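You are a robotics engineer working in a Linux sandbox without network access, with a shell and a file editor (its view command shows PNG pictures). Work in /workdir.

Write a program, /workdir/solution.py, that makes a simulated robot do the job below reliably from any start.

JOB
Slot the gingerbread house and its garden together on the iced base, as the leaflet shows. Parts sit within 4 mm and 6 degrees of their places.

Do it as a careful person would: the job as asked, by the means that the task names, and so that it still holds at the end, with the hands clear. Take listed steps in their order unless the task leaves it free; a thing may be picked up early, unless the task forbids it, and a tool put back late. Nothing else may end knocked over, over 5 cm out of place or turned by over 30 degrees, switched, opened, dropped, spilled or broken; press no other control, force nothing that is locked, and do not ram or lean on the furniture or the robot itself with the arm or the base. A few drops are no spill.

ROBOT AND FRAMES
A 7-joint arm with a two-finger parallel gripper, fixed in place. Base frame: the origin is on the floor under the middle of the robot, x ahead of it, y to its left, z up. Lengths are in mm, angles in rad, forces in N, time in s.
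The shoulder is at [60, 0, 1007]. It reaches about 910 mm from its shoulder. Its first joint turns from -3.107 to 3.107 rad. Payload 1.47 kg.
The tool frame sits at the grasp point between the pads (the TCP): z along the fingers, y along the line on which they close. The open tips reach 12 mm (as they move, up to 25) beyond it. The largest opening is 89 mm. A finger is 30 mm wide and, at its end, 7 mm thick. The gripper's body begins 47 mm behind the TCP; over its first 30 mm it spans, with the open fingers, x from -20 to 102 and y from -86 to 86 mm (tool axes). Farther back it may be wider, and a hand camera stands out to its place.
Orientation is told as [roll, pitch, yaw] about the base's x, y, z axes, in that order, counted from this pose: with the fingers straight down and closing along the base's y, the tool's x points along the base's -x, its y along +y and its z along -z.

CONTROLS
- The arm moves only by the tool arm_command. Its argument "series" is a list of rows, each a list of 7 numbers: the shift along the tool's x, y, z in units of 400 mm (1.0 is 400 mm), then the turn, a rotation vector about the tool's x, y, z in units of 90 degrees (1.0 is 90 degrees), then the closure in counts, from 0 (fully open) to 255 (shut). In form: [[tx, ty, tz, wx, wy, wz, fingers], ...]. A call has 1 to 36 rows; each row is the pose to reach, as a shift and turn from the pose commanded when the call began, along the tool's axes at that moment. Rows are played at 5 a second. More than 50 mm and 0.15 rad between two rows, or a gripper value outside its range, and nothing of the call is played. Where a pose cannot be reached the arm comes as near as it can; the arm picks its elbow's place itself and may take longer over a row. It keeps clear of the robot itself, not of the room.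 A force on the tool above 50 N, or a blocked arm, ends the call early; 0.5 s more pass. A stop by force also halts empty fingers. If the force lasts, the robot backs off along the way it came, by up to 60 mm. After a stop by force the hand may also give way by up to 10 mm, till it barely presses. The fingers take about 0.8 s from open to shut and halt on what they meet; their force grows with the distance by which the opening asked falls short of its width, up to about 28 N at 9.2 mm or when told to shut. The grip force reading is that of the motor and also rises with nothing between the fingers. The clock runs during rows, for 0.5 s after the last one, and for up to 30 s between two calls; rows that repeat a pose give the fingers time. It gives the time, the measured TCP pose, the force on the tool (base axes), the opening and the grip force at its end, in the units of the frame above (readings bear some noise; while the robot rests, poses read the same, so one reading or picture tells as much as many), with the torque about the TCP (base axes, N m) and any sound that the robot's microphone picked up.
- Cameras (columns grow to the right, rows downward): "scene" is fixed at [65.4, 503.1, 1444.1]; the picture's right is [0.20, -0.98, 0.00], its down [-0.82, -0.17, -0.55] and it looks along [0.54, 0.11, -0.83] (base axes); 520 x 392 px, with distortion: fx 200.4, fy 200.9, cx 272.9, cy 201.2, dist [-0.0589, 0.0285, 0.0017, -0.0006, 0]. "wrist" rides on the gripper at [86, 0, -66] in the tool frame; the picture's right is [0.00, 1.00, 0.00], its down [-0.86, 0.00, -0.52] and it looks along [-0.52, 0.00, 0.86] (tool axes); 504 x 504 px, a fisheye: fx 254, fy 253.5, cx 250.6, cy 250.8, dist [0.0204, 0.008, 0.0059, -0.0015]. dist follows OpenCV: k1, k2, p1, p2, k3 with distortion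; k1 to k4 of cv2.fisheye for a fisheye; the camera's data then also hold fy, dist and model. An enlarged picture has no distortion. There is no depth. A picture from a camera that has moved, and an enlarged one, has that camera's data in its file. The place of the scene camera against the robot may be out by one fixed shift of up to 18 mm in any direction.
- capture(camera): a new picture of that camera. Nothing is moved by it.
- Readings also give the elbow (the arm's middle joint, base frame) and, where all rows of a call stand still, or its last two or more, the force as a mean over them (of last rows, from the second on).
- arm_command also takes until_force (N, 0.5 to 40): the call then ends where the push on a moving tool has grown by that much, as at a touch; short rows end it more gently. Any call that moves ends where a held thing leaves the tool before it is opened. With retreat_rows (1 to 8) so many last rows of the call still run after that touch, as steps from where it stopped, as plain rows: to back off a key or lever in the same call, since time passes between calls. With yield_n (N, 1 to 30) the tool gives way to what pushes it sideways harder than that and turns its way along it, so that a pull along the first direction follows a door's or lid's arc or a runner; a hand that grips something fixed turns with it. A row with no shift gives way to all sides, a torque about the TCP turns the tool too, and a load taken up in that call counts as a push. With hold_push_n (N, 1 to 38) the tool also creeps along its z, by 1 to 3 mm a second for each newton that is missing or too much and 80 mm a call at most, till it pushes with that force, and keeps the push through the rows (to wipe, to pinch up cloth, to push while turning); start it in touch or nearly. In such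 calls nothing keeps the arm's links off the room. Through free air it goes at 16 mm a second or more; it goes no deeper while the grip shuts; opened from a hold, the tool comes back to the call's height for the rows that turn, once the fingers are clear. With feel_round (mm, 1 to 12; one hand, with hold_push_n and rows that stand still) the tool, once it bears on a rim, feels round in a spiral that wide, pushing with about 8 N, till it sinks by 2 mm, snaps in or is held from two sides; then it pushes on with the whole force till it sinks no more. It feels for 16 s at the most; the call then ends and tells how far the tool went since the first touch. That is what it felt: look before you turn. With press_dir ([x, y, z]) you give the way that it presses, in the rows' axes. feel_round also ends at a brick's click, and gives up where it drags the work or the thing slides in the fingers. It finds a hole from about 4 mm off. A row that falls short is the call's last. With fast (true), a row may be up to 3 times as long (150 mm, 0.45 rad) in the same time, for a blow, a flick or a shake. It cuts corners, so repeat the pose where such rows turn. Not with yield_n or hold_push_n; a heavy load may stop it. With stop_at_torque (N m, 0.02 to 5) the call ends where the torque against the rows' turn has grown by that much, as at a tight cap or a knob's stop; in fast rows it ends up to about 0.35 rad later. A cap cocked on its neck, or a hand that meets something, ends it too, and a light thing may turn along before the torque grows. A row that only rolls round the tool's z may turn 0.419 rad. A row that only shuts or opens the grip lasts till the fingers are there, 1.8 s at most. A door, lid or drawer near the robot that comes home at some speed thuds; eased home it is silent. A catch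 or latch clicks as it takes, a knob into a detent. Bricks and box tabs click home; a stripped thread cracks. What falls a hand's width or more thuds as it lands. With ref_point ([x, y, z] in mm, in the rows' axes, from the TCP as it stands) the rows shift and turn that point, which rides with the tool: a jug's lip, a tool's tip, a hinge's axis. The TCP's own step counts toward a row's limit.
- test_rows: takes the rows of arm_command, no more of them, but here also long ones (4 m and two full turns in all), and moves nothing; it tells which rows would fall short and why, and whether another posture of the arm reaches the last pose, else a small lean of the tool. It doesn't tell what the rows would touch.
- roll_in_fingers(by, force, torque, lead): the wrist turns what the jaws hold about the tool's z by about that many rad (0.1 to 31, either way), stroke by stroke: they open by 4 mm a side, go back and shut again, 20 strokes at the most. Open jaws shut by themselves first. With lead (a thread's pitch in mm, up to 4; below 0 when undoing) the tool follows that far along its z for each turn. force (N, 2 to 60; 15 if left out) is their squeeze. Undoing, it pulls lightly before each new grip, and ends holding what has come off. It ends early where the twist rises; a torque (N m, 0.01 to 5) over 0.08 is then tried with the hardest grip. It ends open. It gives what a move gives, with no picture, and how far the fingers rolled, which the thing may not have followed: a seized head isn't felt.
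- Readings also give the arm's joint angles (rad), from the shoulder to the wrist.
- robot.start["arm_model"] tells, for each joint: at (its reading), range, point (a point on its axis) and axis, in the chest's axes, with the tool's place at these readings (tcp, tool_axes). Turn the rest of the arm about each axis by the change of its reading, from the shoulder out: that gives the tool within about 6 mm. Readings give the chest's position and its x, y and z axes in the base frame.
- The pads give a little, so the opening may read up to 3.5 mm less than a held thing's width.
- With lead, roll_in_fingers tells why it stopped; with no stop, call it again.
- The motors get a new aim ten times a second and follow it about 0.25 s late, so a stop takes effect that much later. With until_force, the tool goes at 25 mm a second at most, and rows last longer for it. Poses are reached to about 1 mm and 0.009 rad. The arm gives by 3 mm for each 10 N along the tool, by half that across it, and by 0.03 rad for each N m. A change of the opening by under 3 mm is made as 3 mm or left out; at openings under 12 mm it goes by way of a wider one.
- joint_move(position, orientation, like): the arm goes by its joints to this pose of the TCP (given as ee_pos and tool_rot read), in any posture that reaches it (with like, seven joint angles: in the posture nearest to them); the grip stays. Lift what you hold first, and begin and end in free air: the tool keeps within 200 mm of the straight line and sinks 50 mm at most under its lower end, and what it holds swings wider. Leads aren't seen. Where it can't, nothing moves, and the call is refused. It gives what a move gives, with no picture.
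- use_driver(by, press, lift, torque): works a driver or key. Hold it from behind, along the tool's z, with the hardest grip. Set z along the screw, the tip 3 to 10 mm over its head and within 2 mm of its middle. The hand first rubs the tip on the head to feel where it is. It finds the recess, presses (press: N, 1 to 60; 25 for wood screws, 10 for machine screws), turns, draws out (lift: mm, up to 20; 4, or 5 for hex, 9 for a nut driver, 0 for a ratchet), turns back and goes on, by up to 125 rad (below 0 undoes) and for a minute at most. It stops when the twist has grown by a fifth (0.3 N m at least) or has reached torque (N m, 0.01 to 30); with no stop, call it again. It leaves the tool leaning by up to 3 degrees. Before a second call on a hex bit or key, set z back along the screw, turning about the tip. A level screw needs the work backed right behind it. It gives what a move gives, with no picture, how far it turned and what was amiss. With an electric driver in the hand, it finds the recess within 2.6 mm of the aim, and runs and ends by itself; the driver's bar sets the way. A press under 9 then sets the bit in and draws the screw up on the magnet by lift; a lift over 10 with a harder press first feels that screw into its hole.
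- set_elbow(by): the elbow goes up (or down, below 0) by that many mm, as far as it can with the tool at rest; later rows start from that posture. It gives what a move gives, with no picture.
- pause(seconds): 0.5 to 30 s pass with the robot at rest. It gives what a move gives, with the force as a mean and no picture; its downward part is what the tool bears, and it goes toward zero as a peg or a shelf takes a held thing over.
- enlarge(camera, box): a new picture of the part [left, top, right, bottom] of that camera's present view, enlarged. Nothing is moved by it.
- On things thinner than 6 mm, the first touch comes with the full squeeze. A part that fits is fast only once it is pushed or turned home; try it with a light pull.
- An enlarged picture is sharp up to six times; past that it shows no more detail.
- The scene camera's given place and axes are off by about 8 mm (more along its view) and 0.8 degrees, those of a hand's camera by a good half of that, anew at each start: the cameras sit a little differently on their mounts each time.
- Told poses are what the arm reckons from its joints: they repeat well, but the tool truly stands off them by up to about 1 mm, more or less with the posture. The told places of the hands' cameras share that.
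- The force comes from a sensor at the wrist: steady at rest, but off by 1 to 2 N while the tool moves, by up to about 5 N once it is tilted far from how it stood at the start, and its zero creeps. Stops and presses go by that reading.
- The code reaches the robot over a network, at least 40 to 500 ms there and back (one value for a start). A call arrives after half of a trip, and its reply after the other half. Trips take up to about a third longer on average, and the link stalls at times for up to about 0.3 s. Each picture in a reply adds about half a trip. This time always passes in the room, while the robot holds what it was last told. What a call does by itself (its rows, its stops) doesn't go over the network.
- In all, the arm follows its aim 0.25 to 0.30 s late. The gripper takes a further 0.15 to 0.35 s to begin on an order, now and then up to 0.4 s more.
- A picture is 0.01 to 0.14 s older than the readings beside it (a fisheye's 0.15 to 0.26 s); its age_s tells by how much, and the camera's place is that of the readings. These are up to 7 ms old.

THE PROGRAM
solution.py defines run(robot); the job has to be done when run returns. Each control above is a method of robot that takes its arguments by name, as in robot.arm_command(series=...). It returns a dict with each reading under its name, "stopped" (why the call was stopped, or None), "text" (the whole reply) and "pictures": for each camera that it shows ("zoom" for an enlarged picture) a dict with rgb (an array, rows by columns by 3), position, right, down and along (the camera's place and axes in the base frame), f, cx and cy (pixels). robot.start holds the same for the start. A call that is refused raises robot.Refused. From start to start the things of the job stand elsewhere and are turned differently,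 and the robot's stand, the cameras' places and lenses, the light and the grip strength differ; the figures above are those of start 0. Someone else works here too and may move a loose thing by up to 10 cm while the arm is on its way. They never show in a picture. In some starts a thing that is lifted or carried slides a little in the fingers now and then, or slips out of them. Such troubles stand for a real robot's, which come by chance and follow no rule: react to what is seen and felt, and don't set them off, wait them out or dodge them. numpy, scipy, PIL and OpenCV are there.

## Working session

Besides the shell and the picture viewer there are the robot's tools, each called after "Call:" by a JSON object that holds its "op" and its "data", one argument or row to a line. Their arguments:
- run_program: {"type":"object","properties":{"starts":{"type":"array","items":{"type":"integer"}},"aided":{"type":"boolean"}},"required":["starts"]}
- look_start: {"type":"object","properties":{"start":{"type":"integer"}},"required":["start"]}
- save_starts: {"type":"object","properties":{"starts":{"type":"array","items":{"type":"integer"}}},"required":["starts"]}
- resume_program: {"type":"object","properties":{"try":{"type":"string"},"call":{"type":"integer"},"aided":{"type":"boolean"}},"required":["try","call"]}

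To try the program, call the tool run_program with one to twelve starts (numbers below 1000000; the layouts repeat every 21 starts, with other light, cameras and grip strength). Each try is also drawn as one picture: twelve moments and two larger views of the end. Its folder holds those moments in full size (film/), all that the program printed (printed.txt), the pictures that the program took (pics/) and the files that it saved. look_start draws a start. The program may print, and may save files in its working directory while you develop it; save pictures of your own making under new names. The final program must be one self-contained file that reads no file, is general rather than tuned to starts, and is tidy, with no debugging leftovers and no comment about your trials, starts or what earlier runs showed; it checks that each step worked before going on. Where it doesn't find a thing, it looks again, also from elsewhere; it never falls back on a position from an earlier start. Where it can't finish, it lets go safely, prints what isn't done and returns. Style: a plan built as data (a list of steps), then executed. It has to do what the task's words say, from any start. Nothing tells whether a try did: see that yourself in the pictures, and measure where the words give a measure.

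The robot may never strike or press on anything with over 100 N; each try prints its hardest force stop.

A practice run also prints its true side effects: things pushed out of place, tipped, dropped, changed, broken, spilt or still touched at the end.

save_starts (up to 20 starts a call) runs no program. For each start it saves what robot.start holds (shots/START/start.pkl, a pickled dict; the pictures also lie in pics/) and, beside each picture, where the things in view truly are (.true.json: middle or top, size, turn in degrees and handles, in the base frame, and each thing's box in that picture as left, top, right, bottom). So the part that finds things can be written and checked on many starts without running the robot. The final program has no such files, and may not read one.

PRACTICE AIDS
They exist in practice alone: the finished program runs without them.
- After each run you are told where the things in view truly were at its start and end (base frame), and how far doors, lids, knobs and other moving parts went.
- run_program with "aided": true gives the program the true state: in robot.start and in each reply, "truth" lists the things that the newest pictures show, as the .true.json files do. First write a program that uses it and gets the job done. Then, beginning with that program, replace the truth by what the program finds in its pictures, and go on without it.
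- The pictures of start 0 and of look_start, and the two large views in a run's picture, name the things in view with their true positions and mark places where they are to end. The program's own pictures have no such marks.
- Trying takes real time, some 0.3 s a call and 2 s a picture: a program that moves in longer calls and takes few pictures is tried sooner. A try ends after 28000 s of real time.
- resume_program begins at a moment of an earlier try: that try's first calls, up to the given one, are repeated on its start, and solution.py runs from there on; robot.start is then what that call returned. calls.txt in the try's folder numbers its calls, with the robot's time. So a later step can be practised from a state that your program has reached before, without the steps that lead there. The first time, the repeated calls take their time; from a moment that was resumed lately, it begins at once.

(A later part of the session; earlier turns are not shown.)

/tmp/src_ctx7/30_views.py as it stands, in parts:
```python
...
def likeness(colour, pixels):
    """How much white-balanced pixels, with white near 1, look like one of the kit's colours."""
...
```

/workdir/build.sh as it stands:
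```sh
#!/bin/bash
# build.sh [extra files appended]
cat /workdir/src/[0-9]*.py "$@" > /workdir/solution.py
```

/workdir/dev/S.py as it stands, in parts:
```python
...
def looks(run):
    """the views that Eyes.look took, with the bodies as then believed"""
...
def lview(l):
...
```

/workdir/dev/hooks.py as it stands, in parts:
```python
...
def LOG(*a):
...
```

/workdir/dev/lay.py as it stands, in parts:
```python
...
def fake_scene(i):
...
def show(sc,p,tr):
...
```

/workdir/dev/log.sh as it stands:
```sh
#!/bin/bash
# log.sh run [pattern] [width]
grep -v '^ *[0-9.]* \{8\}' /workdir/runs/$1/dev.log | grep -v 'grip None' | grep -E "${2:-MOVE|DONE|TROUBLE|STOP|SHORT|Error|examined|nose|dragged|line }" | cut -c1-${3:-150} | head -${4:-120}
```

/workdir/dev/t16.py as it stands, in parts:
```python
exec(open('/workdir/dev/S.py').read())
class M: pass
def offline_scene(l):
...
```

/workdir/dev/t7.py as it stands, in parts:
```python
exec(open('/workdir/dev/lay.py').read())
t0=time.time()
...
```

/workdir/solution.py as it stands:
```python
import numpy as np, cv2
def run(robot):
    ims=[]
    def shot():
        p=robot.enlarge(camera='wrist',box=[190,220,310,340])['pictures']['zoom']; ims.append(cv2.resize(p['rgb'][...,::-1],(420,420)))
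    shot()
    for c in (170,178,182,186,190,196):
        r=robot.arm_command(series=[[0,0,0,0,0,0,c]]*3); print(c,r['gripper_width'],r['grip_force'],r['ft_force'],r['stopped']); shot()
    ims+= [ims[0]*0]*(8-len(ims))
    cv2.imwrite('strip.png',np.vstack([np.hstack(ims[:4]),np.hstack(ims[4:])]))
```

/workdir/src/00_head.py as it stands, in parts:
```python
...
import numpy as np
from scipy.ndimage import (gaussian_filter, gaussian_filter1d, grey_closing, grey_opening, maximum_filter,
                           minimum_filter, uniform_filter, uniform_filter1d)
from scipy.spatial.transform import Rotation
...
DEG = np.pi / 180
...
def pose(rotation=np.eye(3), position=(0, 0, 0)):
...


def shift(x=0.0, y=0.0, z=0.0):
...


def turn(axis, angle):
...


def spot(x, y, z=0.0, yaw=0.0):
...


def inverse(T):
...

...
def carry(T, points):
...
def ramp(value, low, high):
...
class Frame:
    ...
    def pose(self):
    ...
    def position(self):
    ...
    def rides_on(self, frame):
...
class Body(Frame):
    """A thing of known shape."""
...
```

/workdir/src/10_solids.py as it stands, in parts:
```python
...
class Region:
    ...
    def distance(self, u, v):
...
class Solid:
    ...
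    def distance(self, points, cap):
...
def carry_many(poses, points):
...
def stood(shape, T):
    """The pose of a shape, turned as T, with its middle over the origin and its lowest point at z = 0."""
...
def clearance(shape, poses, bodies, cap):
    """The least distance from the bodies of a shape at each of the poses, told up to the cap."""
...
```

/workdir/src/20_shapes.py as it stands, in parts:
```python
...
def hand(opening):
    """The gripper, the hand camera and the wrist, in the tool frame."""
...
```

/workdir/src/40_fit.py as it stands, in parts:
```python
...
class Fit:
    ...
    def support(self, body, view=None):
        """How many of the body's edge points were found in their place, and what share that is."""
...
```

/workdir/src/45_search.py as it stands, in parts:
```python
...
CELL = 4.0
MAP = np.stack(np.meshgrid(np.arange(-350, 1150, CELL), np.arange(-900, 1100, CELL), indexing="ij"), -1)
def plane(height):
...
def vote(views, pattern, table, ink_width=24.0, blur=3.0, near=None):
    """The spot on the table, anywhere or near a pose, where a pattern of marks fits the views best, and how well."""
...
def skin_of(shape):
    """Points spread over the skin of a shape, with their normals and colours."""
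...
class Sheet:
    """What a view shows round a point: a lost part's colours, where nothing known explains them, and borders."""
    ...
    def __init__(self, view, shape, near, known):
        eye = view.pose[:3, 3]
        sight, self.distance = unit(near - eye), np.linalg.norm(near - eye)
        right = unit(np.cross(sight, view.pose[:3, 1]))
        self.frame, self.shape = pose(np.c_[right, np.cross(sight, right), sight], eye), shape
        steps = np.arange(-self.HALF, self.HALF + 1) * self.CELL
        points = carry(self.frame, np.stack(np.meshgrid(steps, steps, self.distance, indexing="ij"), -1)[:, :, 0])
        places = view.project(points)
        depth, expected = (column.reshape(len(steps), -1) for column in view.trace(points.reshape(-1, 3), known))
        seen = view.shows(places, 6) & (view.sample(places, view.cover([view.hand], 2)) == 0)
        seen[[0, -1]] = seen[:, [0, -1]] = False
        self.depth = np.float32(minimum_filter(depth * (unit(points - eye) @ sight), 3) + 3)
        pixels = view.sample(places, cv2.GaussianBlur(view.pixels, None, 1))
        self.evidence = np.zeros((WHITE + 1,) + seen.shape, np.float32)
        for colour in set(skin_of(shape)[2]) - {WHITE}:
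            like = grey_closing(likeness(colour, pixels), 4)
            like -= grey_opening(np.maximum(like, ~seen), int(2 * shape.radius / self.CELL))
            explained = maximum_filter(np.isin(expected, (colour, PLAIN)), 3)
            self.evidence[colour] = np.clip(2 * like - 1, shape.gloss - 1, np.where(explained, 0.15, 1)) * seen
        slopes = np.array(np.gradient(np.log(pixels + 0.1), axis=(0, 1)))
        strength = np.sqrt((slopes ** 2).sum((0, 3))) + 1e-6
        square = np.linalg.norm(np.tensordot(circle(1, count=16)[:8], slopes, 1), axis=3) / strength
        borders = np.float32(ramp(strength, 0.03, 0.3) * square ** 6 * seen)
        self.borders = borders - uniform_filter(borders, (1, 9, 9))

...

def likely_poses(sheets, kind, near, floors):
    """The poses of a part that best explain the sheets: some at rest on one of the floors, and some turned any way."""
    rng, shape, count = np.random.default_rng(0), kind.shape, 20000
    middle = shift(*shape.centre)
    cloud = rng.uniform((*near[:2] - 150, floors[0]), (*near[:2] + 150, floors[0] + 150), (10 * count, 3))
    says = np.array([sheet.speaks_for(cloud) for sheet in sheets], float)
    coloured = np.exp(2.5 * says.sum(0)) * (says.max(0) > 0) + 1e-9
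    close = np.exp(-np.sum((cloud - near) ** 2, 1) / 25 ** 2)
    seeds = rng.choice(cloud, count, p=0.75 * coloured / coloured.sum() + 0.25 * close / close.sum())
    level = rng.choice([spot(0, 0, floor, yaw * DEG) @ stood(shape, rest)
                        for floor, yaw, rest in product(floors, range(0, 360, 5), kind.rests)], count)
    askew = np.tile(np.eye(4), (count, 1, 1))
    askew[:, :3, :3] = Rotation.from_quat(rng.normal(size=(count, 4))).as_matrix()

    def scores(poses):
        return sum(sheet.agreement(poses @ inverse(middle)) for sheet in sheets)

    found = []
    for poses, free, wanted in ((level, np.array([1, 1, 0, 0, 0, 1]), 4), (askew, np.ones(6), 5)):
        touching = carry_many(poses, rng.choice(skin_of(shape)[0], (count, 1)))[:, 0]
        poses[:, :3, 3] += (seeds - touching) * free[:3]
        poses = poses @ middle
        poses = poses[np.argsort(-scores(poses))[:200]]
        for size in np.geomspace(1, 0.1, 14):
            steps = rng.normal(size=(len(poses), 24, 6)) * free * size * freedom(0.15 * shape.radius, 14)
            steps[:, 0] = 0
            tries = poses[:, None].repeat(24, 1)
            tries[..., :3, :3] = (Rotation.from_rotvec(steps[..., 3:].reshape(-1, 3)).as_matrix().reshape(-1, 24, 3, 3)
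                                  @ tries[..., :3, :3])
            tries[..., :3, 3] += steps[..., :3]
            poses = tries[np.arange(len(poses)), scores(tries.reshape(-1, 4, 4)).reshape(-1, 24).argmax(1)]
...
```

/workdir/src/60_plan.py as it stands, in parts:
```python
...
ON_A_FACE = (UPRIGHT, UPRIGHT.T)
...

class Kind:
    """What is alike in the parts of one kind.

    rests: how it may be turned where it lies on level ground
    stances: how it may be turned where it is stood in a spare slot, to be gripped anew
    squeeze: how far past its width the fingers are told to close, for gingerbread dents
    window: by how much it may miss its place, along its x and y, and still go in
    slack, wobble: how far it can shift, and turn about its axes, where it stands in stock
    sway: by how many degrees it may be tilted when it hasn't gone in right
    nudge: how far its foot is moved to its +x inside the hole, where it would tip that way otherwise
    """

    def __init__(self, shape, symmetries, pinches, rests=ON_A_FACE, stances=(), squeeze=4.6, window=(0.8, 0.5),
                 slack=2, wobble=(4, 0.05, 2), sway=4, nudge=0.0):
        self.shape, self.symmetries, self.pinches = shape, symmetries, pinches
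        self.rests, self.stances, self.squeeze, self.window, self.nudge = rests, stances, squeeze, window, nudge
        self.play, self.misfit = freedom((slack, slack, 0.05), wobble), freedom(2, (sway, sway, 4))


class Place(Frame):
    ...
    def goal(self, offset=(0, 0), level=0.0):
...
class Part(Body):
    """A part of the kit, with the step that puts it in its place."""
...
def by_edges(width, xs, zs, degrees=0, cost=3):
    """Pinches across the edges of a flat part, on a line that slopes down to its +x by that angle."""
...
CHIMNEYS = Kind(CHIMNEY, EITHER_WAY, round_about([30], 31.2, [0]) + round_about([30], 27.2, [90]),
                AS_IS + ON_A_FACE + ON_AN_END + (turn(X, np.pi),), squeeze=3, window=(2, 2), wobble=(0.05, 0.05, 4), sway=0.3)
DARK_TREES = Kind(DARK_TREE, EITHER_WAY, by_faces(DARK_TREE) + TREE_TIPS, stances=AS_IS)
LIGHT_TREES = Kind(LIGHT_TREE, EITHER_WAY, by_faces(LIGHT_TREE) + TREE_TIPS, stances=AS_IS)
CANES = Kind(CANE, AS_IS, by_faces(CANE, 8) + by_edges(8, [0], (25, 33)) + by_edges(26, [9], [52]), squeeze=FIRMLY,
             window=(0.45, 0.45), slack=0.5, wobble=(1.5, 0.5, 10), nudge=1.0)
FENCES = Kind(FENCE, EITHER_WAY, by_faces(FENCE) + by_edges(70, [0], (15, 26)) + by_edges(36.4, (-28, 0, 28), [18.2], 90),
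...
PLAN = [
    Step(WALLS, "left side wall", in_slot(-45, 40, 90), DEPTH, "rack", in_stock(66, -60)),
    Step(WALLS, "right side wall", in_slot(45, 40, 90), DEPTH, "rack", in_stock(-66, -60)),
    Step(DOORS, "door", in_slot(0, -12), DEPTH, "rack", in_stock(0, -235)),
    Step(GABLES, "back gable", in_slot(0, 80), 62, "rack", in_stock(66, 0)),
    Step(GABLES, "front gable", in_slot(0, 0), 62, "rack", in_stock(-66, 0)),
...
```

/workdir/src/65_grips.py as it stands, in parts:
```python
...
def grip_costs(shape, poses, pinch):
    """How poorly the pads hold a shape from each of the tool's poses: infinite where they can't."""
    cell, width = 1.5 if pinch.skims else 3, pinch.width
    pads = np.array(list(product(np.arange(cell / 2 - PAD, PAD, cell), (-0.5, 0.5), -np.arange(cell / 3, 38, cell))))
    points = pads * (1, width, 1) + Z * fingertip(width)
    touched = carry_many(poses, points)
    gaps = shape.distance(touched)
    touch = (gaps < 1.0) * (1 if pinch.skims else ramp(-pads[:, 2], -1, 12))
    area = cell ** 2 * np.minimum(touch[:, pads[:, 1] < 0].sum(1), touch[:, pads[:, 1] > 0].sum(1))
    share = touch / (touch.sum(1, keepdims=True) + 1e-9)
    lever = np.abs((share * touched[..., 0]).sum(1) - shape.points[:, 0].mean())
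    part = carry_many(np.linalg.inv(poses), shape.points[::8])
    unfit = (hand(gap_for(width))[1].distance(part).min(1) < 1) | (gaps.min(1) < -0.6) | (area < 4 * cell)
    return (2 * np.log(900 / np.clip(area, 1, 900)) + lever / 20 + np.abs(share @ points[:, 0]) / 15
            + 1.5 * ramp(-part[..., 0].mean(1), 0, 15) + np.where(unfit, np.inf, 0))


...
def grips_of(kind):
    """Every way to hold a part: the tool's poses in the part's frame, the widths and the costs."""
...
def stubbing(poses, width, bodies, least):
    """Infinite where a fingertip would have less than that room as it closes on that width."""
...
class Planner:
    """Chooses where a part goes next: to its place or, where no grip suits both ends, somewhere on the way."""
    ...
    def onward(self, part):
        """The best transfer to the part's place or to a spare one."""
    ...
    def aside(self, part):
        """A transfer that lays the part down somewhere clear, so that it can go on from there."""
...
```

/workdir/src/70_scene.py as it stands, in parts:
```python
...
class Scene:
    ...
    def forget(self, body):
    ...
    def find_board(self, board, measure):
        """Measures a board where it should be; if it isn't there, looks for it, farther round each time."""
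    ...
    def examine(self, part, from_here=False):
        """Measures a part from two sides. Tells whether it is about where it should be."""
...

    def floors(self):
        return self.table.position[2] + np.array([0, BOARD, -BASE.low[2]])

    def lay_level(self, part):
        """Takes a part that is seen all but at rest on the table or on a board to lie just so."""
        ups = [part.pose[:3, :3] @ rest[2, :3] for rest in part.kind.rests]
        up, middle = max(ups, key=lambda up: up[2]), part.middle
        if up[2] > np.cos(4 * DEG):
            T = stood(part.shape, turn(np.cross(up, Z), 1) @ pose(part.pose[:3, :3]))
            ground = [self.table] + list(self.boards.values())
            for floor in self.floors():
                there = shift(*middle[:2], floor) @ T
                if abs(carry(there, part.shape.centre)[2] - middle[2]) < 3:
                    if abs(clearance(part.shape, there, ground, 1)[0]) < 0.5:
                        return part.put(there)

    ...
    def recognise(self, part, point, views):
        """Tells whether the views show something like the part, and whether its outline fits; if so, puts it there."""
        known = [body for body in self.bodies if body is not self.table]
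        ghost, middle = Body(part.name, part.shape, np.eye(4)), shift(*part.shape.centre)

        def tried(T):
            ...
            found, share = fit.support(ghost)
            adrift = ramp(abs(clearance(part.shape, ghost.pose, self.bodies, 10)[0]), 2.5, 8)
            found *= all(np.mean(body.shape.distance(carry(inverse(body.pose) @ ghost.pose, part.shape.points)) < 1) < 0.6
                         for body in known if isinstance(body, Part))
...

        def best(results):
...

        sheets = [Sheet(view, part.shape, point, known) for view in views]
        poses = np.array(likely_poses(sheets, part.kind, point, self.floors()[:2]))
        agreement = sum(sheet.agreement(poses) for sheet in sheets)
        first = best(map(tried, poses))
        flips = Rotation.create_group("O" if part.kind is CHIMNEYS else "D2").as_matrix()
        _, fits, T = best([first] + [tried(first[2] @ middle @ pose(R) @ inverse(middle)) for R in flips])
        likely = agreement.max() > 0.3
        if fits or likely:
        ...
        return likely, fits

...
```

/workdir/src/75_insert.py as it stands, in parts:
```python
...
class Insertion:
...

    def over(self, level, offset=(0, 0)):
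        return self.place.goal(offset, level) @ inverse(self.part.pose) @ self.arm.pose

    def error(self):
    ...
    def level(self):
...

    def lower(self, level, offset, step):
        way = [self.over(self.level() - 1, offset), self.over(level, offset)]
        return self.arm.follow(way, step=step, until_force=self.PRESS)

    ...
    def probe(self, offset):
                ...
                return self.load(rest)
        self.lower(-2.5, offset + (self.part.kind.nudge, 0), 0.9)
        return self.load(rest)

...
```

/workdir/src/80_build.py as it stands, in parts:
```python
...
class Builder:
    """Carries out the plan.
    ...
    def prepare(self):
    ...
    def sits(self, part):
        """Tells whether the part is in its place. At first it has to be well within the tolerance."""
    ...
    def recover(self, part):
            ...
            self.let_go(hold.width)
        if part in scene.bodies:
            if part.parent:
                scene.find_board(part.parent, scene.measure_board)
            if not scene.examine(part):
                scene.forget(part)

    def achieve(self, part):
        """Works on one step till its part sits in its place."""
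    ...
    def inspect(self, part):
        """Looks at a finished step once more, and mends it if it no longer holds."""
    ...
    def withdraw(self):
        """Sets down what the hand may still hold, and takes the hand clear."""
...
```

```bash
cd /workdir; cat dev/t16.py | head -30; python3 - <<'E'
import sys; sys.path.insert(0,'/workdir/dev'); from ed import sub
sub('60_plan.py','''    nudge: how far its foot is moved to its +x inside the hole, where it would tip that way otherwise
''','''    kick: by how many degrees its foot is swung to its +x inside the hole, lest it tip that way
''')
sub('60_plan.py','''sway=4, nudge=0.0):''','''sway=4, kick=0):''')
sub('60_plan.py','''self.rests, self.stances, self.squeeze, self.window, self.nudge = rests, stances, squeeze, window, nudge''','''self.rests, self.stances, self.squeeze, self.window, self.kick = rests, stances, squeeze, window, kick''')
sub('60_plan.py','''nudge=1.0)''','''kick=2.5)''')
sub('60_plan.py','''by_edges(8, [0], (25, 33)) + by_edges(26, [9], [52])''','''by_edges(8, [0], (24, 28, 32, 35, 38))''')
sub('75_insert.py','''        self.lower(-2.5, offset + (self.part.kind.nudge, 0), 0.9)''','''        self.lower(-2.5, offset, 0.9, self.part.kind.kick)''')
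sub('75_insert.py','''    def over(self, level, offset=(0, 0)):
        return self.place.goal(offset, level) @ inverse(self.part.pose) @ self.arm.pose
''','''    def over(self, level, offset=(0, 0), kick=0):
        """The tool's pose that has the part at that level and offset."""
        swing = shift(z=45) @ turn(Y, -kick * DEG) @ shift(z=-45)
        return self.place.goal(offset, level) @ swing @ inverse(self.part.pose) @ self.arm.pose
''')
sub('75_insert.py','''    def lower(self, level, offset, step):
        way = [self.over(self.level() - 1, offset), self.over(level, offset)]''','''    def lower(self, level, offset, step, kick=0):
        way = [self.over(self.level() - 1, offset, kick), self.over(level, offset, kick)]''')
sub('65_grips.py','''-np.arange(cell / 3, 38, cell))))''','''-np.arange(1.2, 38, cell))))''')
E
cat > dev/t22.py <<'E'
__name__='x'; exec(open('/workdir/dev/lay.py').read())
sc=fake_scene(8); pl=Planner(sc); p=sc.parts[14]
g,w,c=grips_of(CANES); print(len(g))
edge=np.abs(g[:,0,1])>0.9
print(edge.sum(), np.sort(c[edge])[:10])
for k in np.flatnonzero(edge)[np.argsort(c[edge])][:400:25]: print(g[k][:3,3].round(),g[k][:3,2].round(2),c[k].round(1))
for yaw in range(0,360,30):
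  for r in ON_A_FACE:
    p.put(spot(660,10,760,yaw*DEG)@stood(CANE,r)); t=time.time()
    tr=pl.onward(p); print(yaw,show(sc,p,tr), '' if tr else 'ASIDE '+show(sc,p,pl.aside(p)))
E
python3 dev/t22.py
```

```text
exec(open('/workdir/dev/S.py').read())
class M: pass
def offline_scene(l):
    B=lbodies(l); sc=Scene.__new__(Scene); sc.table=B['table']; sc.base=B['base']; sc.boards={k:B[k] for k in ('base','rack','tray')}
    sc.leaflet=B.get('leaflet'); steps={s.label:s for s in PLAN}
    sc.bodies=[Part(steps[n],b.pose) if n in steps else b for n,b in B.items()]
    return sc
if __name__=='__main__':
  for run,t0,t1,pt in (('016_start0',64.9,78.8,(830,76)),('016_start2',55.5,67.9,(734,108)),('016_start4',53.8,65.3,(582,-416)),('016_start5',53,65,(558,-380)),('020_start8',57.1,68.9,(602,-100)),('025_start0',62,76.2,(830,76))):
    L=[l for l in looks(run) if t0+.5<l['t']<=t1+.1]
    sc=offline_scene(L[0]); p=Part(PLAN[5],np.eye(4)); views=[lview(l) for l in L]
    t=time.time(); r=sc.recognise(p,np.r_[pt,768.],views); print(run,len(L),r,p.position,p.pose[:3,2],'%.1fs'%(time.time()-t))
12234
2492 [7.01 7.01 7.01 7.01 7.01 7.01 7.01 7.01 7.01 7.01]
[ 0. 16. 33.] [ 0. -1.  0.] 7.0
[  0. -22.  30.] [0. 1. 0.] 7.0
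[  0. -22.  24.] [0. 1. 0.] 7.0
[  0. -20.  32.] [ 0.    0.97 -0.26] 7.1
[  0. -20.  30.] [0.   0.97 0.26] 7.3
[  0. -20.  29.] [ 0.    0.94 -0.34] 7.5
[  0. -20.  20.] [ 0.    0.94 -0.34] 7.5
[ 0. 22. 28.] [ 0. -1.  0.] 7.9
[ 0. 20. 25.] [ 0.   -0.91  0.42] 8.1
[  0. -20.  19.] [ 0.    0.91 -0.42] 8.1
[  0. -16.   8.] [0.   0.42 0.91] 8.3
[  0. -16.  10.] [0.   0.42 0.91] 8.3
[ 0. 21. 37.] [ 0.   -0.87 -0.5 ] 8.3
[ 0. 21. 26.] [ 0.   -0.87 -0.5 ] 8.3
[ 0. 21. 26.] [ 0.   -0.87  0.5 ] 8.4
[ 0. 16. 10.] [ 0.   -0.42  0.91] 8.5
0 NONE r=600 ASIDE [ 0. 23. 10.] w8 x[0.  0.8 0.6] lean 55 55 cost 22.6 r=600 to [100. -75.   0.] LAY
0 NONE r=600 ASIDE NONE r=600
30 NONE r=600 ASIDE NONE r=600
30 NONE r=600 ASIDE NONE r=600
60 NONE r=600 ASIDE NONE r=600
60 NONE r=600 ASIDE NONE r=600
90 NONE r=600 ASIDE NONE r=600
90 NONE r=600 ASIDE NONE r=600
120 NONE r=600 ASIDE [ 0. 21.  6.] w8 x[0.  0.9 0.4] lean 65 65 cost 26.5 r=600 to [100. -75.   0.] LAY
120 NONE r=600 ASIDE NONE r=600
150 NONE r=600 ASIDE [ 0. 24. 12.] w8 x[0.  0.8 0.6] lean 50 50 cost 24.8 r=600 to [100. -75.   0.] LAY
150 NONE r=600 ASIDE NONE r=600
180 NONE r=600 ASIDE NONE r=600
180 NONE r=600 ASIDE NONE r=600
210 NONE r=600 ASIDE NONE r=600
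210 NONE r=600 ASIDE NONE r=600
240 NONE r=600 ASIDE NONE r=600
240 NONE r=600 ASIDE NONE r=600
270 NONE r=600 ASIDE NONE r=600
270 NONE r=600 ASIDE [  0. -24.  12.] w8 x[ 0.  -0.8  0.6] lean 50 50 cost 26.7 r=600 to [100. -75.   0.] LAY
300 NONE r=600 ASIDE NONE r=600
300 NONE r=600 ASIDE NONE r=600
330 NONE r=600 ASIDE NONE r=600
330 NONE r=600 ASIDE NONE r=600
```

```bash
cd /workdir; cat > dev/t22.py <<'E'
__name__='x'; exec(open('/workdir/dev/lay.py').read())
sc=fake_scene(8); pl=Planner(sc); p=sc.parts[14]; sc.parts[13].put(sc.base.pose@PLAN[13].place,sc.base)
for k in range(13): sc.parts[k].put(sc.base.pose@PLAN[k].place,sc.base)
g,w,c=grips_of(CANES); print(len(g))
edge=(np.abs(g[:,0,1])>0.9)&(g[:,2,2]<-0.45)&(g[:,1,2]<-.45)&(g[:,0,1]>0)
for k in np.flatnonzero(edge)[::6]: 
    T=p.step.place@g[k]; print(g[k][:3,3].round(),g[k][:3,2].round(2),c[k].round(1), stubbing((sc.base.pose@T)[None],8,[sc.base],1.5), clearance(hand(18)[1],sc.base.pose@T,[sc.base],6),clearance(hand(18)[1],g[k],[Body('',CANE,np.eye(4))],2))
for yaw in range(0,360,30):
  for r in ON_A_FACE:
    p.put(spot(700,0,760,yaw*DEG)@stood(CANE,r)); t=time.time()
    tr=pl.onward(p); print(yaw,show(sc,p,tr), '' if tr else 'ASIDE '+show(sc,p,pl.aside(p)))
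E
python3 dev/t22.py
```

```text
12234
[ 0. 26. 26.] [ 0.   -0.87 -0.5 ] 12.0 [inf] [-16.12] [2.]
[ 0. 25. 31.] [ 0.   -0.77 -0.64] 12.4 [inf] [-11.84] [2.]
[ 0. 24. 36.] [ 0.   -0.64 -0.77] 12.3 [inf] [-2.28] [2.]
[ 0. 22. 40.] [ 0.   -0.5  -0.87] 12.0 [0.] [2.] [2.]
[ 0. 21. 28.] [ 0.   -0.82 -0.57] 10.1 [inf] [-17.24] [2.]
[ 0. 20. 33.] [ 0.   -0.71 -0.71] 10.5 [inf] [-4.21] [2.]
[ 0. 18. 38.] [ 0.   -0.57 -0.82] 10.1 [inf] [-0.21] [2.]
[ 0. 26. 30.] [ 0.   -0.87 -0.5 ] 12.0 [inf] [-16.12] [2.]
[ 0. 25. 35.] [ 0.   -0.77 -0.64] 12.4 [inf] [-10.6] [2.]
[ 0. 24. 40.] [ 0.   -0.64 -0.77] 12.3 [0.] [1.72] [2.]
[ 0. 22. 44.] [ 0.   -0.5  -0.87] 12.0 [0.] [6.] [2.]
[ 0. 21. 32.] [ 0.   -0.82 -0.57] 10.1 [inf] [-16.12] [2.]
[ 0. 20. 37.] [ 0.   -0.71 -0.71] 10.4 [inf] [-0.21] [2.]
[ 0. 18. 42.] [ 0.   -0.57 -0.82] 9.9 [0.] [3.79] [1.13]
[ 0. 26. 34.] [ 0.   -0.87 -0.5 ] 12.0 [inf] [-16.12] [2.]
[ 0. 25. 39.] [ 0.   -0.77 -0.64] 12.4 [0.] [-7.35] [2.]
[ 0. 24. 44.] [ 0.   -0.64 -0.77] 12.2 [0.] [5.72] [2.]
[ 0. 22. 48.] [ 0.   -0.5  -0.87] 11.9 [0.] [6.] [1.44]
[ 0. 21. 36.] [ 0.   -0.82 -0.57] 9.9 [inf] [-16.12] [2.]
[ 0. 20. 41.] [ 0.   -0.71 -0.71] 10.1 [0.] [3.79] [2.]
[ 0. 18. 46.] [ 0.   -0.57 -0.82] 9.7 [0.] [6.] [-0.4]
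[ 0. 26. 35.] [ 0.   -0.87 -0.5 ] 12.0 [inf] [-16.12] [2.]
[ 0. 25. 40.] [ 0.   -0.77 -0.64] 12.3 [0.] [-6.4] [2.]
[ 0. 24. 45.] [ 0.   -0.64 -0.77] 12.1 [0.] [6.] [2.]
[ 0. 22. 49.] [ 0.   -0.5  -0.87] 11.8 [0.] [6.] [0.89]
[ 0. 21. 37.] [ 0.   -0.82 -0.57] 9.8 [inf] [-16.12] [2.]
[ 0. 20. 42.] [ 0.   -0.71 -0.71] 10.0 [0.] [4.79] [1.28]
[ 0. 18. 45.] [ 0.   -0.57 -0.82] 9.7 [0.] [6.] [0.2]
[ 0. 26. 38.] [ 0.   -0.82 -0.57] 12.1 [0.] [-14.87] [2.]
[ 0. 25. 43.] [ 0.   -0.71 -0.71] 11.9 [0.] [5.79] [2.]
[ 0. 23. 48.] [ 0.   -0.57 -0.82] 12.0 [0.] [6.] [1.61]
[ 0. 21. 36.] [ 0.   -0.87 -0.5 ] 9.5 [inf] [-17.89] [2.]
[ 0. 20. 41.] [ 0.   -0.77 -0.64] 9.8 [0.] [-5.37] [2.]
0 [ 0. 25. 45.] w8 x[ 0.  -0.7  0.7] lean 45 45 cost 16.4 r=640 to [ 34. -58.  -9.]  
0 [  0. -25.  45.] w8 x[0.  0.7 0.7] lean 45 45 cost 18.5 r=640 to [ 34. -58.  -9.]  
30 [ 0. 25. 37.] w8 x[ 0.  -0.4  0.9] lean 25 65 cost 20.0 r=640 to [ 34. -58.  -9.]  
30 [  0. -26.  42.] w8 x[0.  0.6 0.8] lean 35 55 cost 18.8 r=640 to [ 34. -58.  -9.]  
60 NONE r=640 ASIDE [ 0. 22. 32.] w8 x[ 0.  0. -1.] lean 0 0 cost 9.8 r=640 to [247. -72.  -1.] LAY
60 [  0. -26.  40.] w8 x[0.  0.5 0.9] lean 30 60 cost 21.1 r=640 to [ 34. -58.  -9.]  
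90 NONE r=640 ASIDE [ 0. 22. 18.] w8 x[0. 0. 1.] lean 0 0 cost 11.0 r=640 to [247. -72.  -1.] LAY
90 [  0. -26.  42.] w8 x[ 0.  -0.6 -0.8] lean 35 55 cost 21.8 r=640 to [ 34. -58.  -9.]  
120 NONE r=640 ASIDE [ 0. 22. 32.] w8 x[ 0.  0. -1.] lean 0 0 cost 9.7 r=640 to [247. -72.  -1.] LAY
120 [  0. -26.  40.] w8 x[0.  0.5 0.9] lean 30 60 cost 20.9 r=640 to [ 34. -58.  -9.]  
150 [ 0. 25. 37.] w8 x[ 0.  -0.4  0.9] lean 25 65 cost 21.8 r=640 to [ 34. -58.  -9.]  
150 [  0. -25.  45.] w8 x[0.  0.7 0.7] lean 45 45 cost 18.7 r=640 to [ 34. -58.  -9.]  
180 [ 0. 25. 45.] w8 x[ 0.  -0.7  0.7] lean 45 45 cost 16.4 r=640 to [ 34. -58.  -9.]  
180 [  0. -25.  45.] w8 x[0.  0.7 0.7] lean 45 45 cost 18.5 r=640 to [ 34. -58.  -9.]  
210 [ 0. 25. 42.] w8 x[ 0.  -0.7  0.7] lean 45 45 cost 17.0 r=640 to [ 34. -58.  -9.]  
210 [  0. -25.  37.] w8 x[0.  0.4 0.9] lean 25 65 cost 22.0 r=640 to [ 34. -58.  -9.]  
240 [ 0. 26. 40.] w8 x[ 0.  -0.5  0.9] lean 30 60 cost 20.3 r=640 to [ 34. -58.  -9.]  
240 NONE r=640 ASIDE [  0. -22.  32.] w8 x[ 0.  0. -1.] lean 0 0 cost 9.7 r=640 to [247. -72.  -1.] LAY
270 [ 0. 25. 45.] w8 x[ 0.   0.7 -0.7] lean 45 45 cost 20.6 r=640 to [ 34. -58.  -9.]  
270 NONE r=640 ASIDE [  0. -22.  18.] w8 x[0. 0. 1.] lean 0 0 cost 11.0 r=640 to [247. -72.  -1.] LAY
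300 [ 0. 25. 45.] w8 x[ 0.  -0.7  0.7] lean 45 45 cost 19.6 r=640 to [ 34. -58.  -9.]  
300 NONE r=640 ASIDE [  0. -22.  32.] w8 x[ 0.  0. -1.] lean 0 0 cost 9.8 r=640 to [247. -72.  -1.] LAY
330 [ 0. 25. 45.] w8 x[ 0.  -0.7  0.7] lean 45 45 cost 16.7 r=640 to [ 34. -58.  -9.]  
330 [  0. -25.  37.] w8 x[0.  0.4 0.9] lean 25 65 cost 20.2 r=640 to [ 34. -58.  -9.]  
```

```bash
cd /workdir; python3 - <<'E'
import sys; sys.path.insert(0,'/workdir/dev'); from ed import sub
sub('70_scene.py','''            adrift = ramp(abs(clearance(part.shape, ghost.pose, self.bodies, 10)[0]), 2.5, 8)
''','''            gap = clearance(part.shape, ghost.pose, self.bodies, 10)[0]
            adrift = max(ramp(gap, 2.5, 8), ramp(-gap, 2, 4))
''')
sub('70_scene.py','''        poses = np.array(likely_poses(sheets, part.kind, point, self.floors()[:2]))
        agreement = sum(sheet.agreement(poses) for sheet in sheets)
        first = best(map(tried, poses))
        flips = Rotation.create_group("O" if part.kind is CHIMNEYS else "D2").as_matrix()
        _, fits, T = best([first] + [tried(first[2] @ middle @ pose(R) @ inverse(middle)) for R in flips])
''','''        poses = np.array(likely_poses(sheets, part.kind, point, self.floors()[:2]) + [part.pose])
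        agreement = sum(sheet.agreement(poses) for sheet in sheets)
        first = best(map(tried, poses))
        alike = first[2] @ part.kind.lookalikes
        alike = alike[np.argsort(-sum(sheet.agreement(alike) for sheet in sheets))[:24]]
        _, fits, T = best([first, *map(tried, alike)])
''')
sub('60_plan.py','''    kick: by how many degrees its foot is swung to its +x inside the hole, lest it tip that way
''','''    kick: by how many degrees its foot is swung to its +x inside the hole, lest it tip that way
    lookalikes: the moves after which it looks much as before
''')
sub('60_plan.py','''sway=4, kick=0):''','''sway=4, kick=0, lookalikes=None):''')
sub('60_plan.py','''        self.play, self.misfit =''','''        self.lookalikes = flips("D2", shape.centre) if lookalikes is None else lookalikes
        self.play, self.misfit =''')
sub('60_plan.py','''class Kind:''','''def flips(group, point):
    """The turns of a symmetry group about a point."""
    return np.array([shift(*point) @ pose(R) @ shift(*-point) for R in Rotation.create_group(group).as_matrix()])


class Kind:''')
sub('60_plan.py','''wobble=(0.05, 0.05, 4), sway=0.3)''','''wobble=(0.05, 0.05, 4),
                sway=0.3, lookalikes=flips("O", CHIMNEY.centre))''')
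sub('60_plan.py','''kick=2.5)''','''kick=2.5,
             lookalikes=np.concatenate([shift(z=z) @ flips("D12", 26.5 * Z) for z in (-8.2, 0, 8.2)]))''')
sub('80_build.py','''        if part in scene.bodies:
            if part.parent:
                scene.find_board(part.parent, scene.measure_board)
            if not scene.examine(part):
                scene.forget(part)
''','''        if part in scene.bodies and part.parent:
            scene.find_board(part.parent, scene.measure_board)
            if scene.examine(part):
                return
        scene.forget(part)
''')
E
cat >> dev/hooks.py <<'E'

def _build_on(self):
    self.prepare(); P = self.scene.parts; failed = []
    for k, p in enumerate(P):
        if k in (6, 7, 8) and any(j in failed for j in (0, 1, 3, 4, 6, 7)[:k - 2]) or k in (11, 12) and k - 2 in failed or k in (3, 4) and failed and min(failed) < 2: continue
        try: self.achieve(p)
        except Trouble as e:
            LOG('FAILED', p.name); print('FAILED', p.name); failed.append(k)
            if p.rides_on(self.arm.tool): self.withdraw()
    LOG('INSPECT')
    for p in P:
        if self.sits(p): self.inspect(p)
Builder.build = _build_on
Builder.ROUNDS = 7
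E
cat > dev/t23.py <<'E'
__name__='x'; exec(open('/workdir/dev/t16.py').read())
L=looks('030_start8')
for t0,t1,pt in ((255,270.3,(624,43)),(318,329.4,(631,42)),(374.5,385.6,(633,50))):
    ls=[l for l in L if t0<l['t']<=t1]; sc=offline_scene(ls[0]); p=Part(PLAN[14],np.eye(4)); views=[lview(l) for l in ls]
    t=time.time(); print(len(ls),sc.recognise(p,np.r_[pt,768.],views),p.middle,p.pose[2,:3],time.time()-t)
E
python3 dev/t23.py
```

```text
3 (np.True_, np.False_) [622.08  42.95 786.81] [-0.21  0.07 -0.98] 18.205188512802124
3 (np.True_, np.True_) [632.82  52.41 766.04] [ 0.08  1.   -0.04] 16.915053129196167
3 (np.True_, np.True_) [625.17  70.38 752.82] [ 0.91  0.41 -0.01] 17.415531873703003
```

```bash
cd /workdir; cat > dev/t23.py <<'E'
__name__='x'; exec(open('/workdir/dev/t16.py').read())
L=looks('030_start8')
_F=Fit.__init__
def f2(s,views,bodies,*a,**k):
    _F(s,views,bodies,*a,**k); g=bodies[0]; print('   ',carry(g.pose,g.shape.centre).round(1),g.pose[2,:3],'%d %.2f'%s.support(g),clearance(g.shape,g.pose,sc.bodies,10))
Fit.__init__=f2
for t0,t1,pt in ((255,270.3,(624,43)),):
    ls=[l for l in L if t0<l['t']<=t1]; sc=offline_scene(ls[0]); p=Part(PLAN[14],np.eye(4)); views=[lview(l) for l in ls]
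    t=time.time(); print(len(ls),sc.recognise(p,np.r_[pt,768.],views),p.middle,p.pose[2,:3],time.time()-t)
    cv2.imwrite('v/a.png',np.hstack([v.picture['rgb'][...,::-1] for v in views]))
E
python3 dev/t23.py;  dev/log.sh 030_start8 "fit" 200 1000| awk '$1>260 && $1<275'
```

```text
    [625.9  56.3 739.8] [ 0.02  1.   -0.03] 81 0.46 [-4.53]
    [647.8  50.1 742.7] [ 0.   -1.    0.01] 13 0.44 [-7.43]
    [645.3  50.4 743.5] [ 0.   -1.    0.01] 8 0.79 [-8.12]
    [627.3  48.1 739.9] [ 0.02  1.   -0.  ] 82 0.56 [-3.6]
    [620.7  43.1 786.2] [-0.22  0.02 -0.97] 253 0.46 [-4.48]
    [619.6  43.3 776.2] [-0.22  0.03 -0.98] 128 0.34 [-9.43]
    [619.   52.8 778.9] [ 0.16 -0.05 -0.99] 271 0.48 [-3.43]
    [621.5  40.4 769.2] [-0.22 -0.   -0.98] 144 0.46 [-2.65]
    [614.7  63.7 738.4] [-0.29 -0.05  0.96] 265 0.64 [-19.82]
    [ 9.1  0.  32.9] [0. 0. 1.] 0 0.00 [10.]
    [619.1  52.8 778.7] [ 0.16 -0.05 -0.99] 274 0.48 [-3.43]
    [619.3  52.1 787.7] [ 0.18 -0.04 -0.98] 241 0.40 [-1.6]
    [617.9  54.4 769.7] [ 0.17 -0.01 -0.99] 191 0.35 [-2.35]
    [621.9  35.4 775.7] [-0.16  0.05 -0.99] 129 0.42 [-9.95]
    [620.9  36.5 767.4] [-0.15  0.03 -0.99] 113 0.42 [-4.6]
    [628.7  47.3 768.1] [-0.01 -0.17 -0.99] 111 0.40 [-3.77]
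    [625.8  37.3 775.8] [-0.17 -0.03 -0.99] 123 0.41 [-9.91]
    [622.4  34.3 783.1] [-0.16  0.01 -0.99] 127 0.31 [-8.77]
    [625.   38.5 767.2] [-0.15 -0.05 -0.99] 107 0.40 [-4.93]
    [628.5  40.9 776.1] [-0.13 -0.11 -0.99] 123 0.39 [-9.92]
    [629.1  46.2 777. ] [-0.05 -0.18 -0.98] 124 0.36 [-9.3]
    [627.8  42.3 767.4] [-0.11 -0.12 -0.99] 109 0.40 [-4.69]
    [627.3  36.2 784.2] [-0.15 -0.05 -0.99] 106 0.23 [-7.95]
    [619.8  51.4 790.2] [0.14 0.06 0.99] 195 0.35 [-3.69]
    [627.9  49.  777.6] [ 0.02 -0.16 -0.99] 128 0.35 [-6.45]
    [617.3  35.8 776.2] [-0.12  0.11 -0.99] 131 0.39 [-9.87]
    [626.5  51.1 768.8] [ 0.05 -0.16 -0.99] 120 0.34 [-3.2]
    [616.2  37.1 767.3] [-0.12  0.11 -0.99] 118 0.41 [-4.57]
    [622.7  52.7 777.8] [ 0.11 -0.13 -0.98] 182 0.34 [-3.21]
    [619.6  52.4 785.1] [0.13 0.05 0.99] 202 0.38 [-4.29]
    [623.1  51.5 786.1] [ 0.12 -0.12 -0.99] 179 0.31 [-2.14]
    [612.8  39.6 768.2] [-0.06  0.14 -0.99] 109 0.27 [-3.83]
    [614.1  52.7 769.7] [ 0.16  0.06 -0.99] 150 0.27 [-2.32]
    [622.   54.2 769.1] [ 0.13 -0.11 -0.99] 177 0.35 [-2.9]
3 (np.True_, np.False_) [622.08  42.95 786.81] [-0.21  0.07 -0.98] 17.330987453460693
 270.2   fit062 0.3s right_candy_cane 669/1.10
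 270.2   fit063 0.2s right_candy_cane 82/0.56
 270.2   fit064 0.2s right_candy_cane 13/0.20
 270.2   fit065 0.2s right_candy_cane 15/0.42
 270.2   fit066 0.2s right_candy_cane 226/0.53
 270.2   fit067 0.3s right_candy_cane 141/0.45
 270.2   fit068 0.3s right_candy_cane 282/0.48
 270.2   fit069 0.3s right_candy_cane 251/0.44
 270.2   fit070 0.3s right_candy_cane 287/0.50
 270.2   fit071 0.3s right_candy_cane 670/1.10
 270.2   fit072 0.3s right_candy_cane 408/0.67
 270.2   fit073 0.3s right_candy_cane 347/0.56
 270.2   fit074 0.3s right_candy_cane 188/0.30
```

View /workdir/v/a.png

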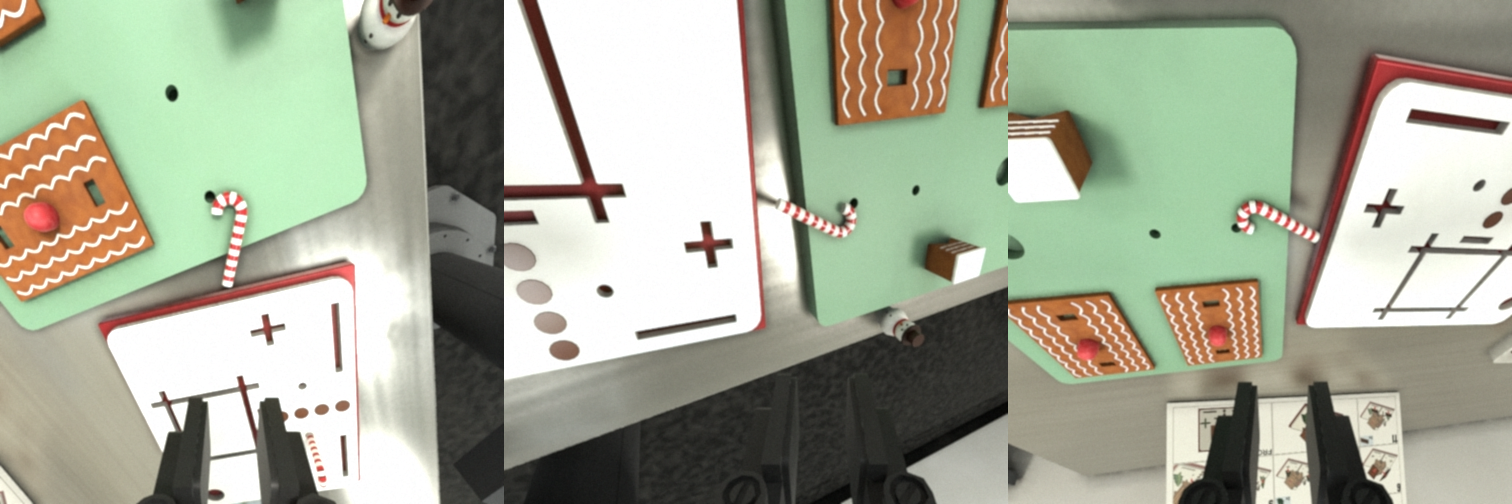

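```bash
cd /workdir; cat > dev/t24.py <<'E'
__name__='x'; exec(open('/workdir/dev/t16.py').read())
L=looks('030_start8')
t0,t1,pt=255,270.3,(624,43)
ls=[l for l in L if t0<l['t']<=t1]; sc=offline_scene(ls[0]); p=Part(PLAN[14],np.eye(4)); views=[lview(l) for l in ls]
true=[b[1] for l in L if 288<l['t']<297 for b in l['bodies'] if b[0]=='right candy cane'][-1]
known=[b for b in sc.bodies if b is not sc.table]; point=np.r_[pt,768.]
sheets=[Sheet(v,p.shape,point,known) for v in views]
print('true',np.array([s.agreement(true[None])[0] for s in sheets]), carry(true,p.shape.centre))
for T in likely_poses(sheets,p.kind,point,sc.floors()[:2]): print('  ',carry(T,p.shape.centre).round(),T[2,:3],np.array([s.agreement(T[None])[0] for s in sheets]))
cv2.imwrite('v/a.png',np.hstack([cv2.resize(np.uint8(127+127*s.evidence[RED].T),(450,450)) for s in sheets]))
E
python3 dev/t24.py
```

```text
true [ 0.05 -0.05  0.03] [630.18  43.26 763.52]
   [625.  57. 744.] [0. 1. 0.] [ 0.05  0.04 -0.03]
   [646.  50. 744.] [ 0. -1.  0.] [ 0.02  0.05 -0.  ]
   [646.  51. 744.] [ 0. -1.  0.] [-0.    0.06  0.  ]
   [627.  49. 744.] [0. 1. 0.] [ 0.04  0.04 -0.02]
   [622.  43. 787.] [-0.21  0.07 -0.98] [0.48 0.03 0.01]
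   [621.  45. 776.] [-0.21  0.06 -0.98] [ 0.48  0.02 -0.01]
   [619.  54. 779.] [ 0.11 -0.06 -0.99] [ 0.45  0.04 -0.  ]
   [622.  39. 768.] [-0.21  0.03 -0.98] [0.39 0.09 0.01]
   [616.  62. 740.] [-0.25 -0.01  0.97] [ 0.44  0.03 -0.02]
```

View /workdir/v/a.png

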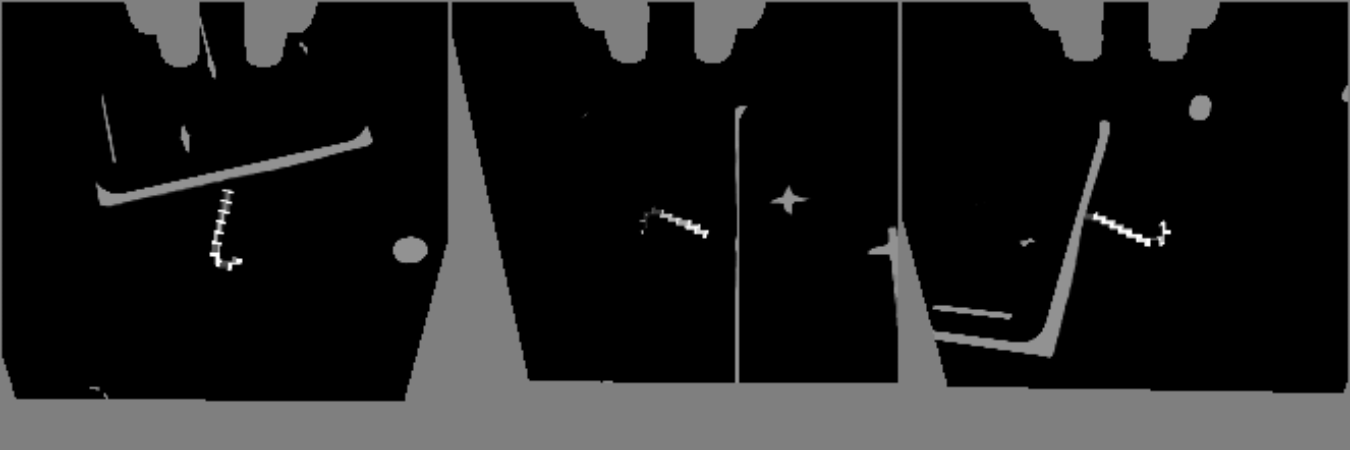

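```bash
cd /workdir; python3 - <<'E'
import sys; sys.path.insert(0,'/workdir/dev'); from ed import sub
sub('45_search.py','''            like = grey_closing(likeness(colour, pixels), 4)
''','''            like = minimum_filter(maximum_filter(likeness(colour, pixels), 5), 3)
''')
sub('45_search.py','''def likely_poses(sheets, kind, near, floors):
    """The poses of a part that best explain the sheets: some at rest on one of the floors, and some turned any way."""
    rng, shape, count = np.random.default_rng(0), kind.shape, 20000
    middle = shift(*shape.centre)
    cloud = rng.uniform((*near[:2] - 150, floors[0]), (*near[:2] + 150, floors[0] + 150), (10 * count, 3))
''','''def likely_poses(sheets, kind, near, relief):
    """The poses of a part that best explain the sheets: some at rest on level ground, and some turned any way.

    The relief holds the height of the ground in each cell of the map.
    """
    rng, shape, count = np.random.default_rng(0), kind.shape, 20000
    middle, skin = shift(*shape.centre), skin_of(shape)[0]
    cloud = rng.uniform((*near[:2] - 150, relief.min()), (*near[:2] + 150, relief.min() + 150), (10 * count, 3))
''')
sub('45_search.py','''    level = rng.choice([spot(0, 0, floor, yaw * DEG) @ stood(shape, rest)
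                        for floor, yaw, rest in product(floors, range(0, 360, 5), kind.rests)], count)
''','''    level = rng.choice([turn(Z, yaw * DEG) @ stood(shape, rest) for yaw in range(0, 360, 5) for rest in kind.rests], count)
''')
sub('45_search.py','''    def scores(poses):
        return sum(sheet.agreement(poses @ inverse(middle)) for sheet in sheets)
''','''    def ground(points):
        cells = np.round((points[..., :2] - MAP[0, 0]) / CELL).astype(int).clip(0, np.array(relief.shape) - 1)
        return relief[cells[..., 0], cells[..., 1]]

    def scores(poses):
        points = carry_many(poses, skin[::4] - shape.centre)
        heights = points[..., 2] - ground(points)
        return (sum(sheet.agreement(poses @ inverse(middle)) for sheet in sheets)
                - 2 * np.mean(heights < -3, 1) - 0.15 * ramp(heights.min(1), 6, 15))
''')
sub('45_search.py','''rng.choice(skin_of(shape)[0], (count, 1)))[:, 0]
        poses[:, :3, 3] += (seeds - touching) * free[:3]
        poses = poses @ middle
''','''rng.choice(skin, (count, 1)))[:, 0]
        poses[:, :3, 3] += (seeds - touching) * free[:3]
        poses = poses @ middle
        poses[:, 2, 3] += ground(poses[:, :3, 3]) * (1 - free[2])
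''')
sub('70_scene.py','''point, self.floors()[:2]) + [part.pose])''','''point, self.relief()) + [part.pose])''')
sub('70_scene.py','''    def floors(self):
        return self.table.position[2] + np.array([0, BOARD, -BASE.low[2]])
''','''    def relief(self):
        """The height of the table, or of a board, in each cell of the map."""
        height = self.table.position[2]
        return np.max([np.where(board.shape.distance(carry(inverse(board.pose), plane(height + 4))) < 0,
                                board.position[2], height) for board in self.boards.values()], 0)
''')
sub('70_scene.py','''            for floor in self.floors():''','''            for floor in [body.position[2] for body in ground]:''')
sub('00_head.py','''from scipy.ndimage import (gaussian_filter, gaussian_filter1d, grey_closing, grey_opening, maximum_filter,
                           minimum_filter, uniform_filter, uniform_filter1d)''','''from scipy.ndimage import (gaussian_filter, gaussian_filter1d, grey_opening, maximum_filter, minimum_filter,
                           uniform_filter, uniform_filter1d)''')
E
sed -i 's/sc.floors()\[:2\]/sc.relief()/' dev/t24.py dev/t19.py
python3 dev/t24.py; python3 dev/t19.py | grep -v '^   '; python3 dev/t16.py
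```

```text
true [0.16 0.03 0.15] [630.18  43.26 763.52]
   [631.  44. 764.] [0. 1. 0.] [0.21 0.02 0.18]
   [628.  48. 764.] [0. 1. 0.] [0.17 0.06 0.09]
   [629.  49. 764.] [ 0. -1.  0.] [0.1  0.07 0.13]
   [613.  36. 764.] [0. 1. 0.] [0.1  0.07 0.09]
   [620.  51. 783.] [-0.23  0.07 -0.97] [0.54 0.16 0.01]
   [621.  42. 790.] [-0.2   0.08 -0.98] [0.5  0.1  0.04]
   [620.  53. 788.] [ 0.17 -0.05 -0.98] [0.52 0.1  0.02]
   [615.  62. 785.] [ 0.38 -0.02 -0.92] [0.13 0.42 0.06]
   [618.  54. 786.] [ 0.47  0.04 -0.88] [0.15 0.39 0.05]
true [0.12 0.14 0.27] [580.09 388.01 788.47]
  true fit (np.float64(249.88008466182674), np.float64(0.7078755939428519)) [-0.6]
(np.True_, np.True_) [579.89 388.51 788.02] 19.372183322906494
true [ 0.08 -0.03  0.03] [580.09 388.01 788.47]
  true fit (np.float64(165.75661735261363), np.float64(0.5877894232362185)) [-0.8]
(np.True_, np.False_) [580.31 374.41 794.73] 18.14676547050476
true [0.32 0.23 0.06] [580.09 388.01 788.47]
  true fit (np.float64(300.2184809237974), np.float64(0.7838602635086095)) [-1.]
(np.True_, np.True_) [580.14 388.39 787.7 ] 17.348411560058594
true [0.41 0.32 0.23] [580.09 388.01 788.47]
  true fit (np.float64(370.0522770475395), np.float64(0.8410279023807716)) [-0.43]
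(np.True_, np.True_) [580.32 388.6  788.13] 18.360661029815674
016_start0 2 (np.True_, np.True_) [818.4   79.19 740.64] [0.01 0.   1.  ] 8.3s
016_start2 2 (np.True_, np.True_) [751.12  92.93 756.74] [ 0.78 -0.62 -0.13] 7.7s
016_start4 2 (np.True_, np.True_) [ 577.66 -404.1   743.73] [0.01 0.   1.  ] 7.8s
016_start5 2 (np.True_, np.True_) [ 553.63 -371.6   740.7 ] [0.   0.01 1.  ] 6.7s
020_start8 2 (np.False_, np.True_) [ 593.43 -104.24  741.18] [-0. -0.  1.] 7.6s
025_start0 2 (np.True_, np.True_) [817.93  79.74 740.51] [ 0.02 -0.    1.  ] 8.4s
```

```bash
cd /workdir; ./build.sh dev/hooks.py; python3 -c "
import ast;ast.parse(open('solution.py').read())
exec(open('solution.py').read()); print('ok', CANES.lookalikes.shape, CHIMNEYS.lookalikes.shape)"; rm -f dev.log; grep -n "floors\|nudge\|grey_closing" src/*.py; free -g | head -2
```

```text
ok (72, 4, 4) (24, 4, 4)
               total        used        free      shared  buff/cache   available
Mem:               3           0           3           0           0           3
```

```bash
cd /workdir; cat > dev/t25.py <<'E'
import resource
mem=lambda s: print(s, resource.getrusage(resource.RUSAGE_SELF).ru_maxrss//1024,'MB',round(time.process_time(),1))
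__name__='x'; exec(open('/workdir/dev/t16.py').read())
mem('load')
for k in {s.kind for s in PLAN}: grips_of(k); mem('grips %d'%len(grips_of(k)[0]))
L=looks('030_start8'); ls=[l for l in L if 255<l['t']<=270.3]; sc=offline_scene(ls[0]); p=Part(PLAN[14],np.eye(4)); views=[lview(l) for l in ls]
vote(views,BASE_MARKS,740); mem('vote')
print(sc.recognise(p,np.r_[624,43,768.],views),p.middle); mem('recognise')
E
python3 dev/t25.py; cat /sys/fs/cgroup/memory.max 2>/dev/null
```

```text
load 144 MB 0.9
grips 4320 212 MB 1.7
grips 18712 232 MB 3.9
grips 30575 258 MB 7.8
grips 12234 277 MB 11.7
grips 12990 283 MB 12.8
grips 27362 340 MB 22.7
grips 18400 340 MB 24.4
grips 18026 340 MB 26.2
grips 2424 342 MB 30.6
grips 30566 350 MB 35.5
vote 353 MB 36.6
(np.True_, np.True_) [630.    43.08 764.13]
recognise 689 MB 54.6
```

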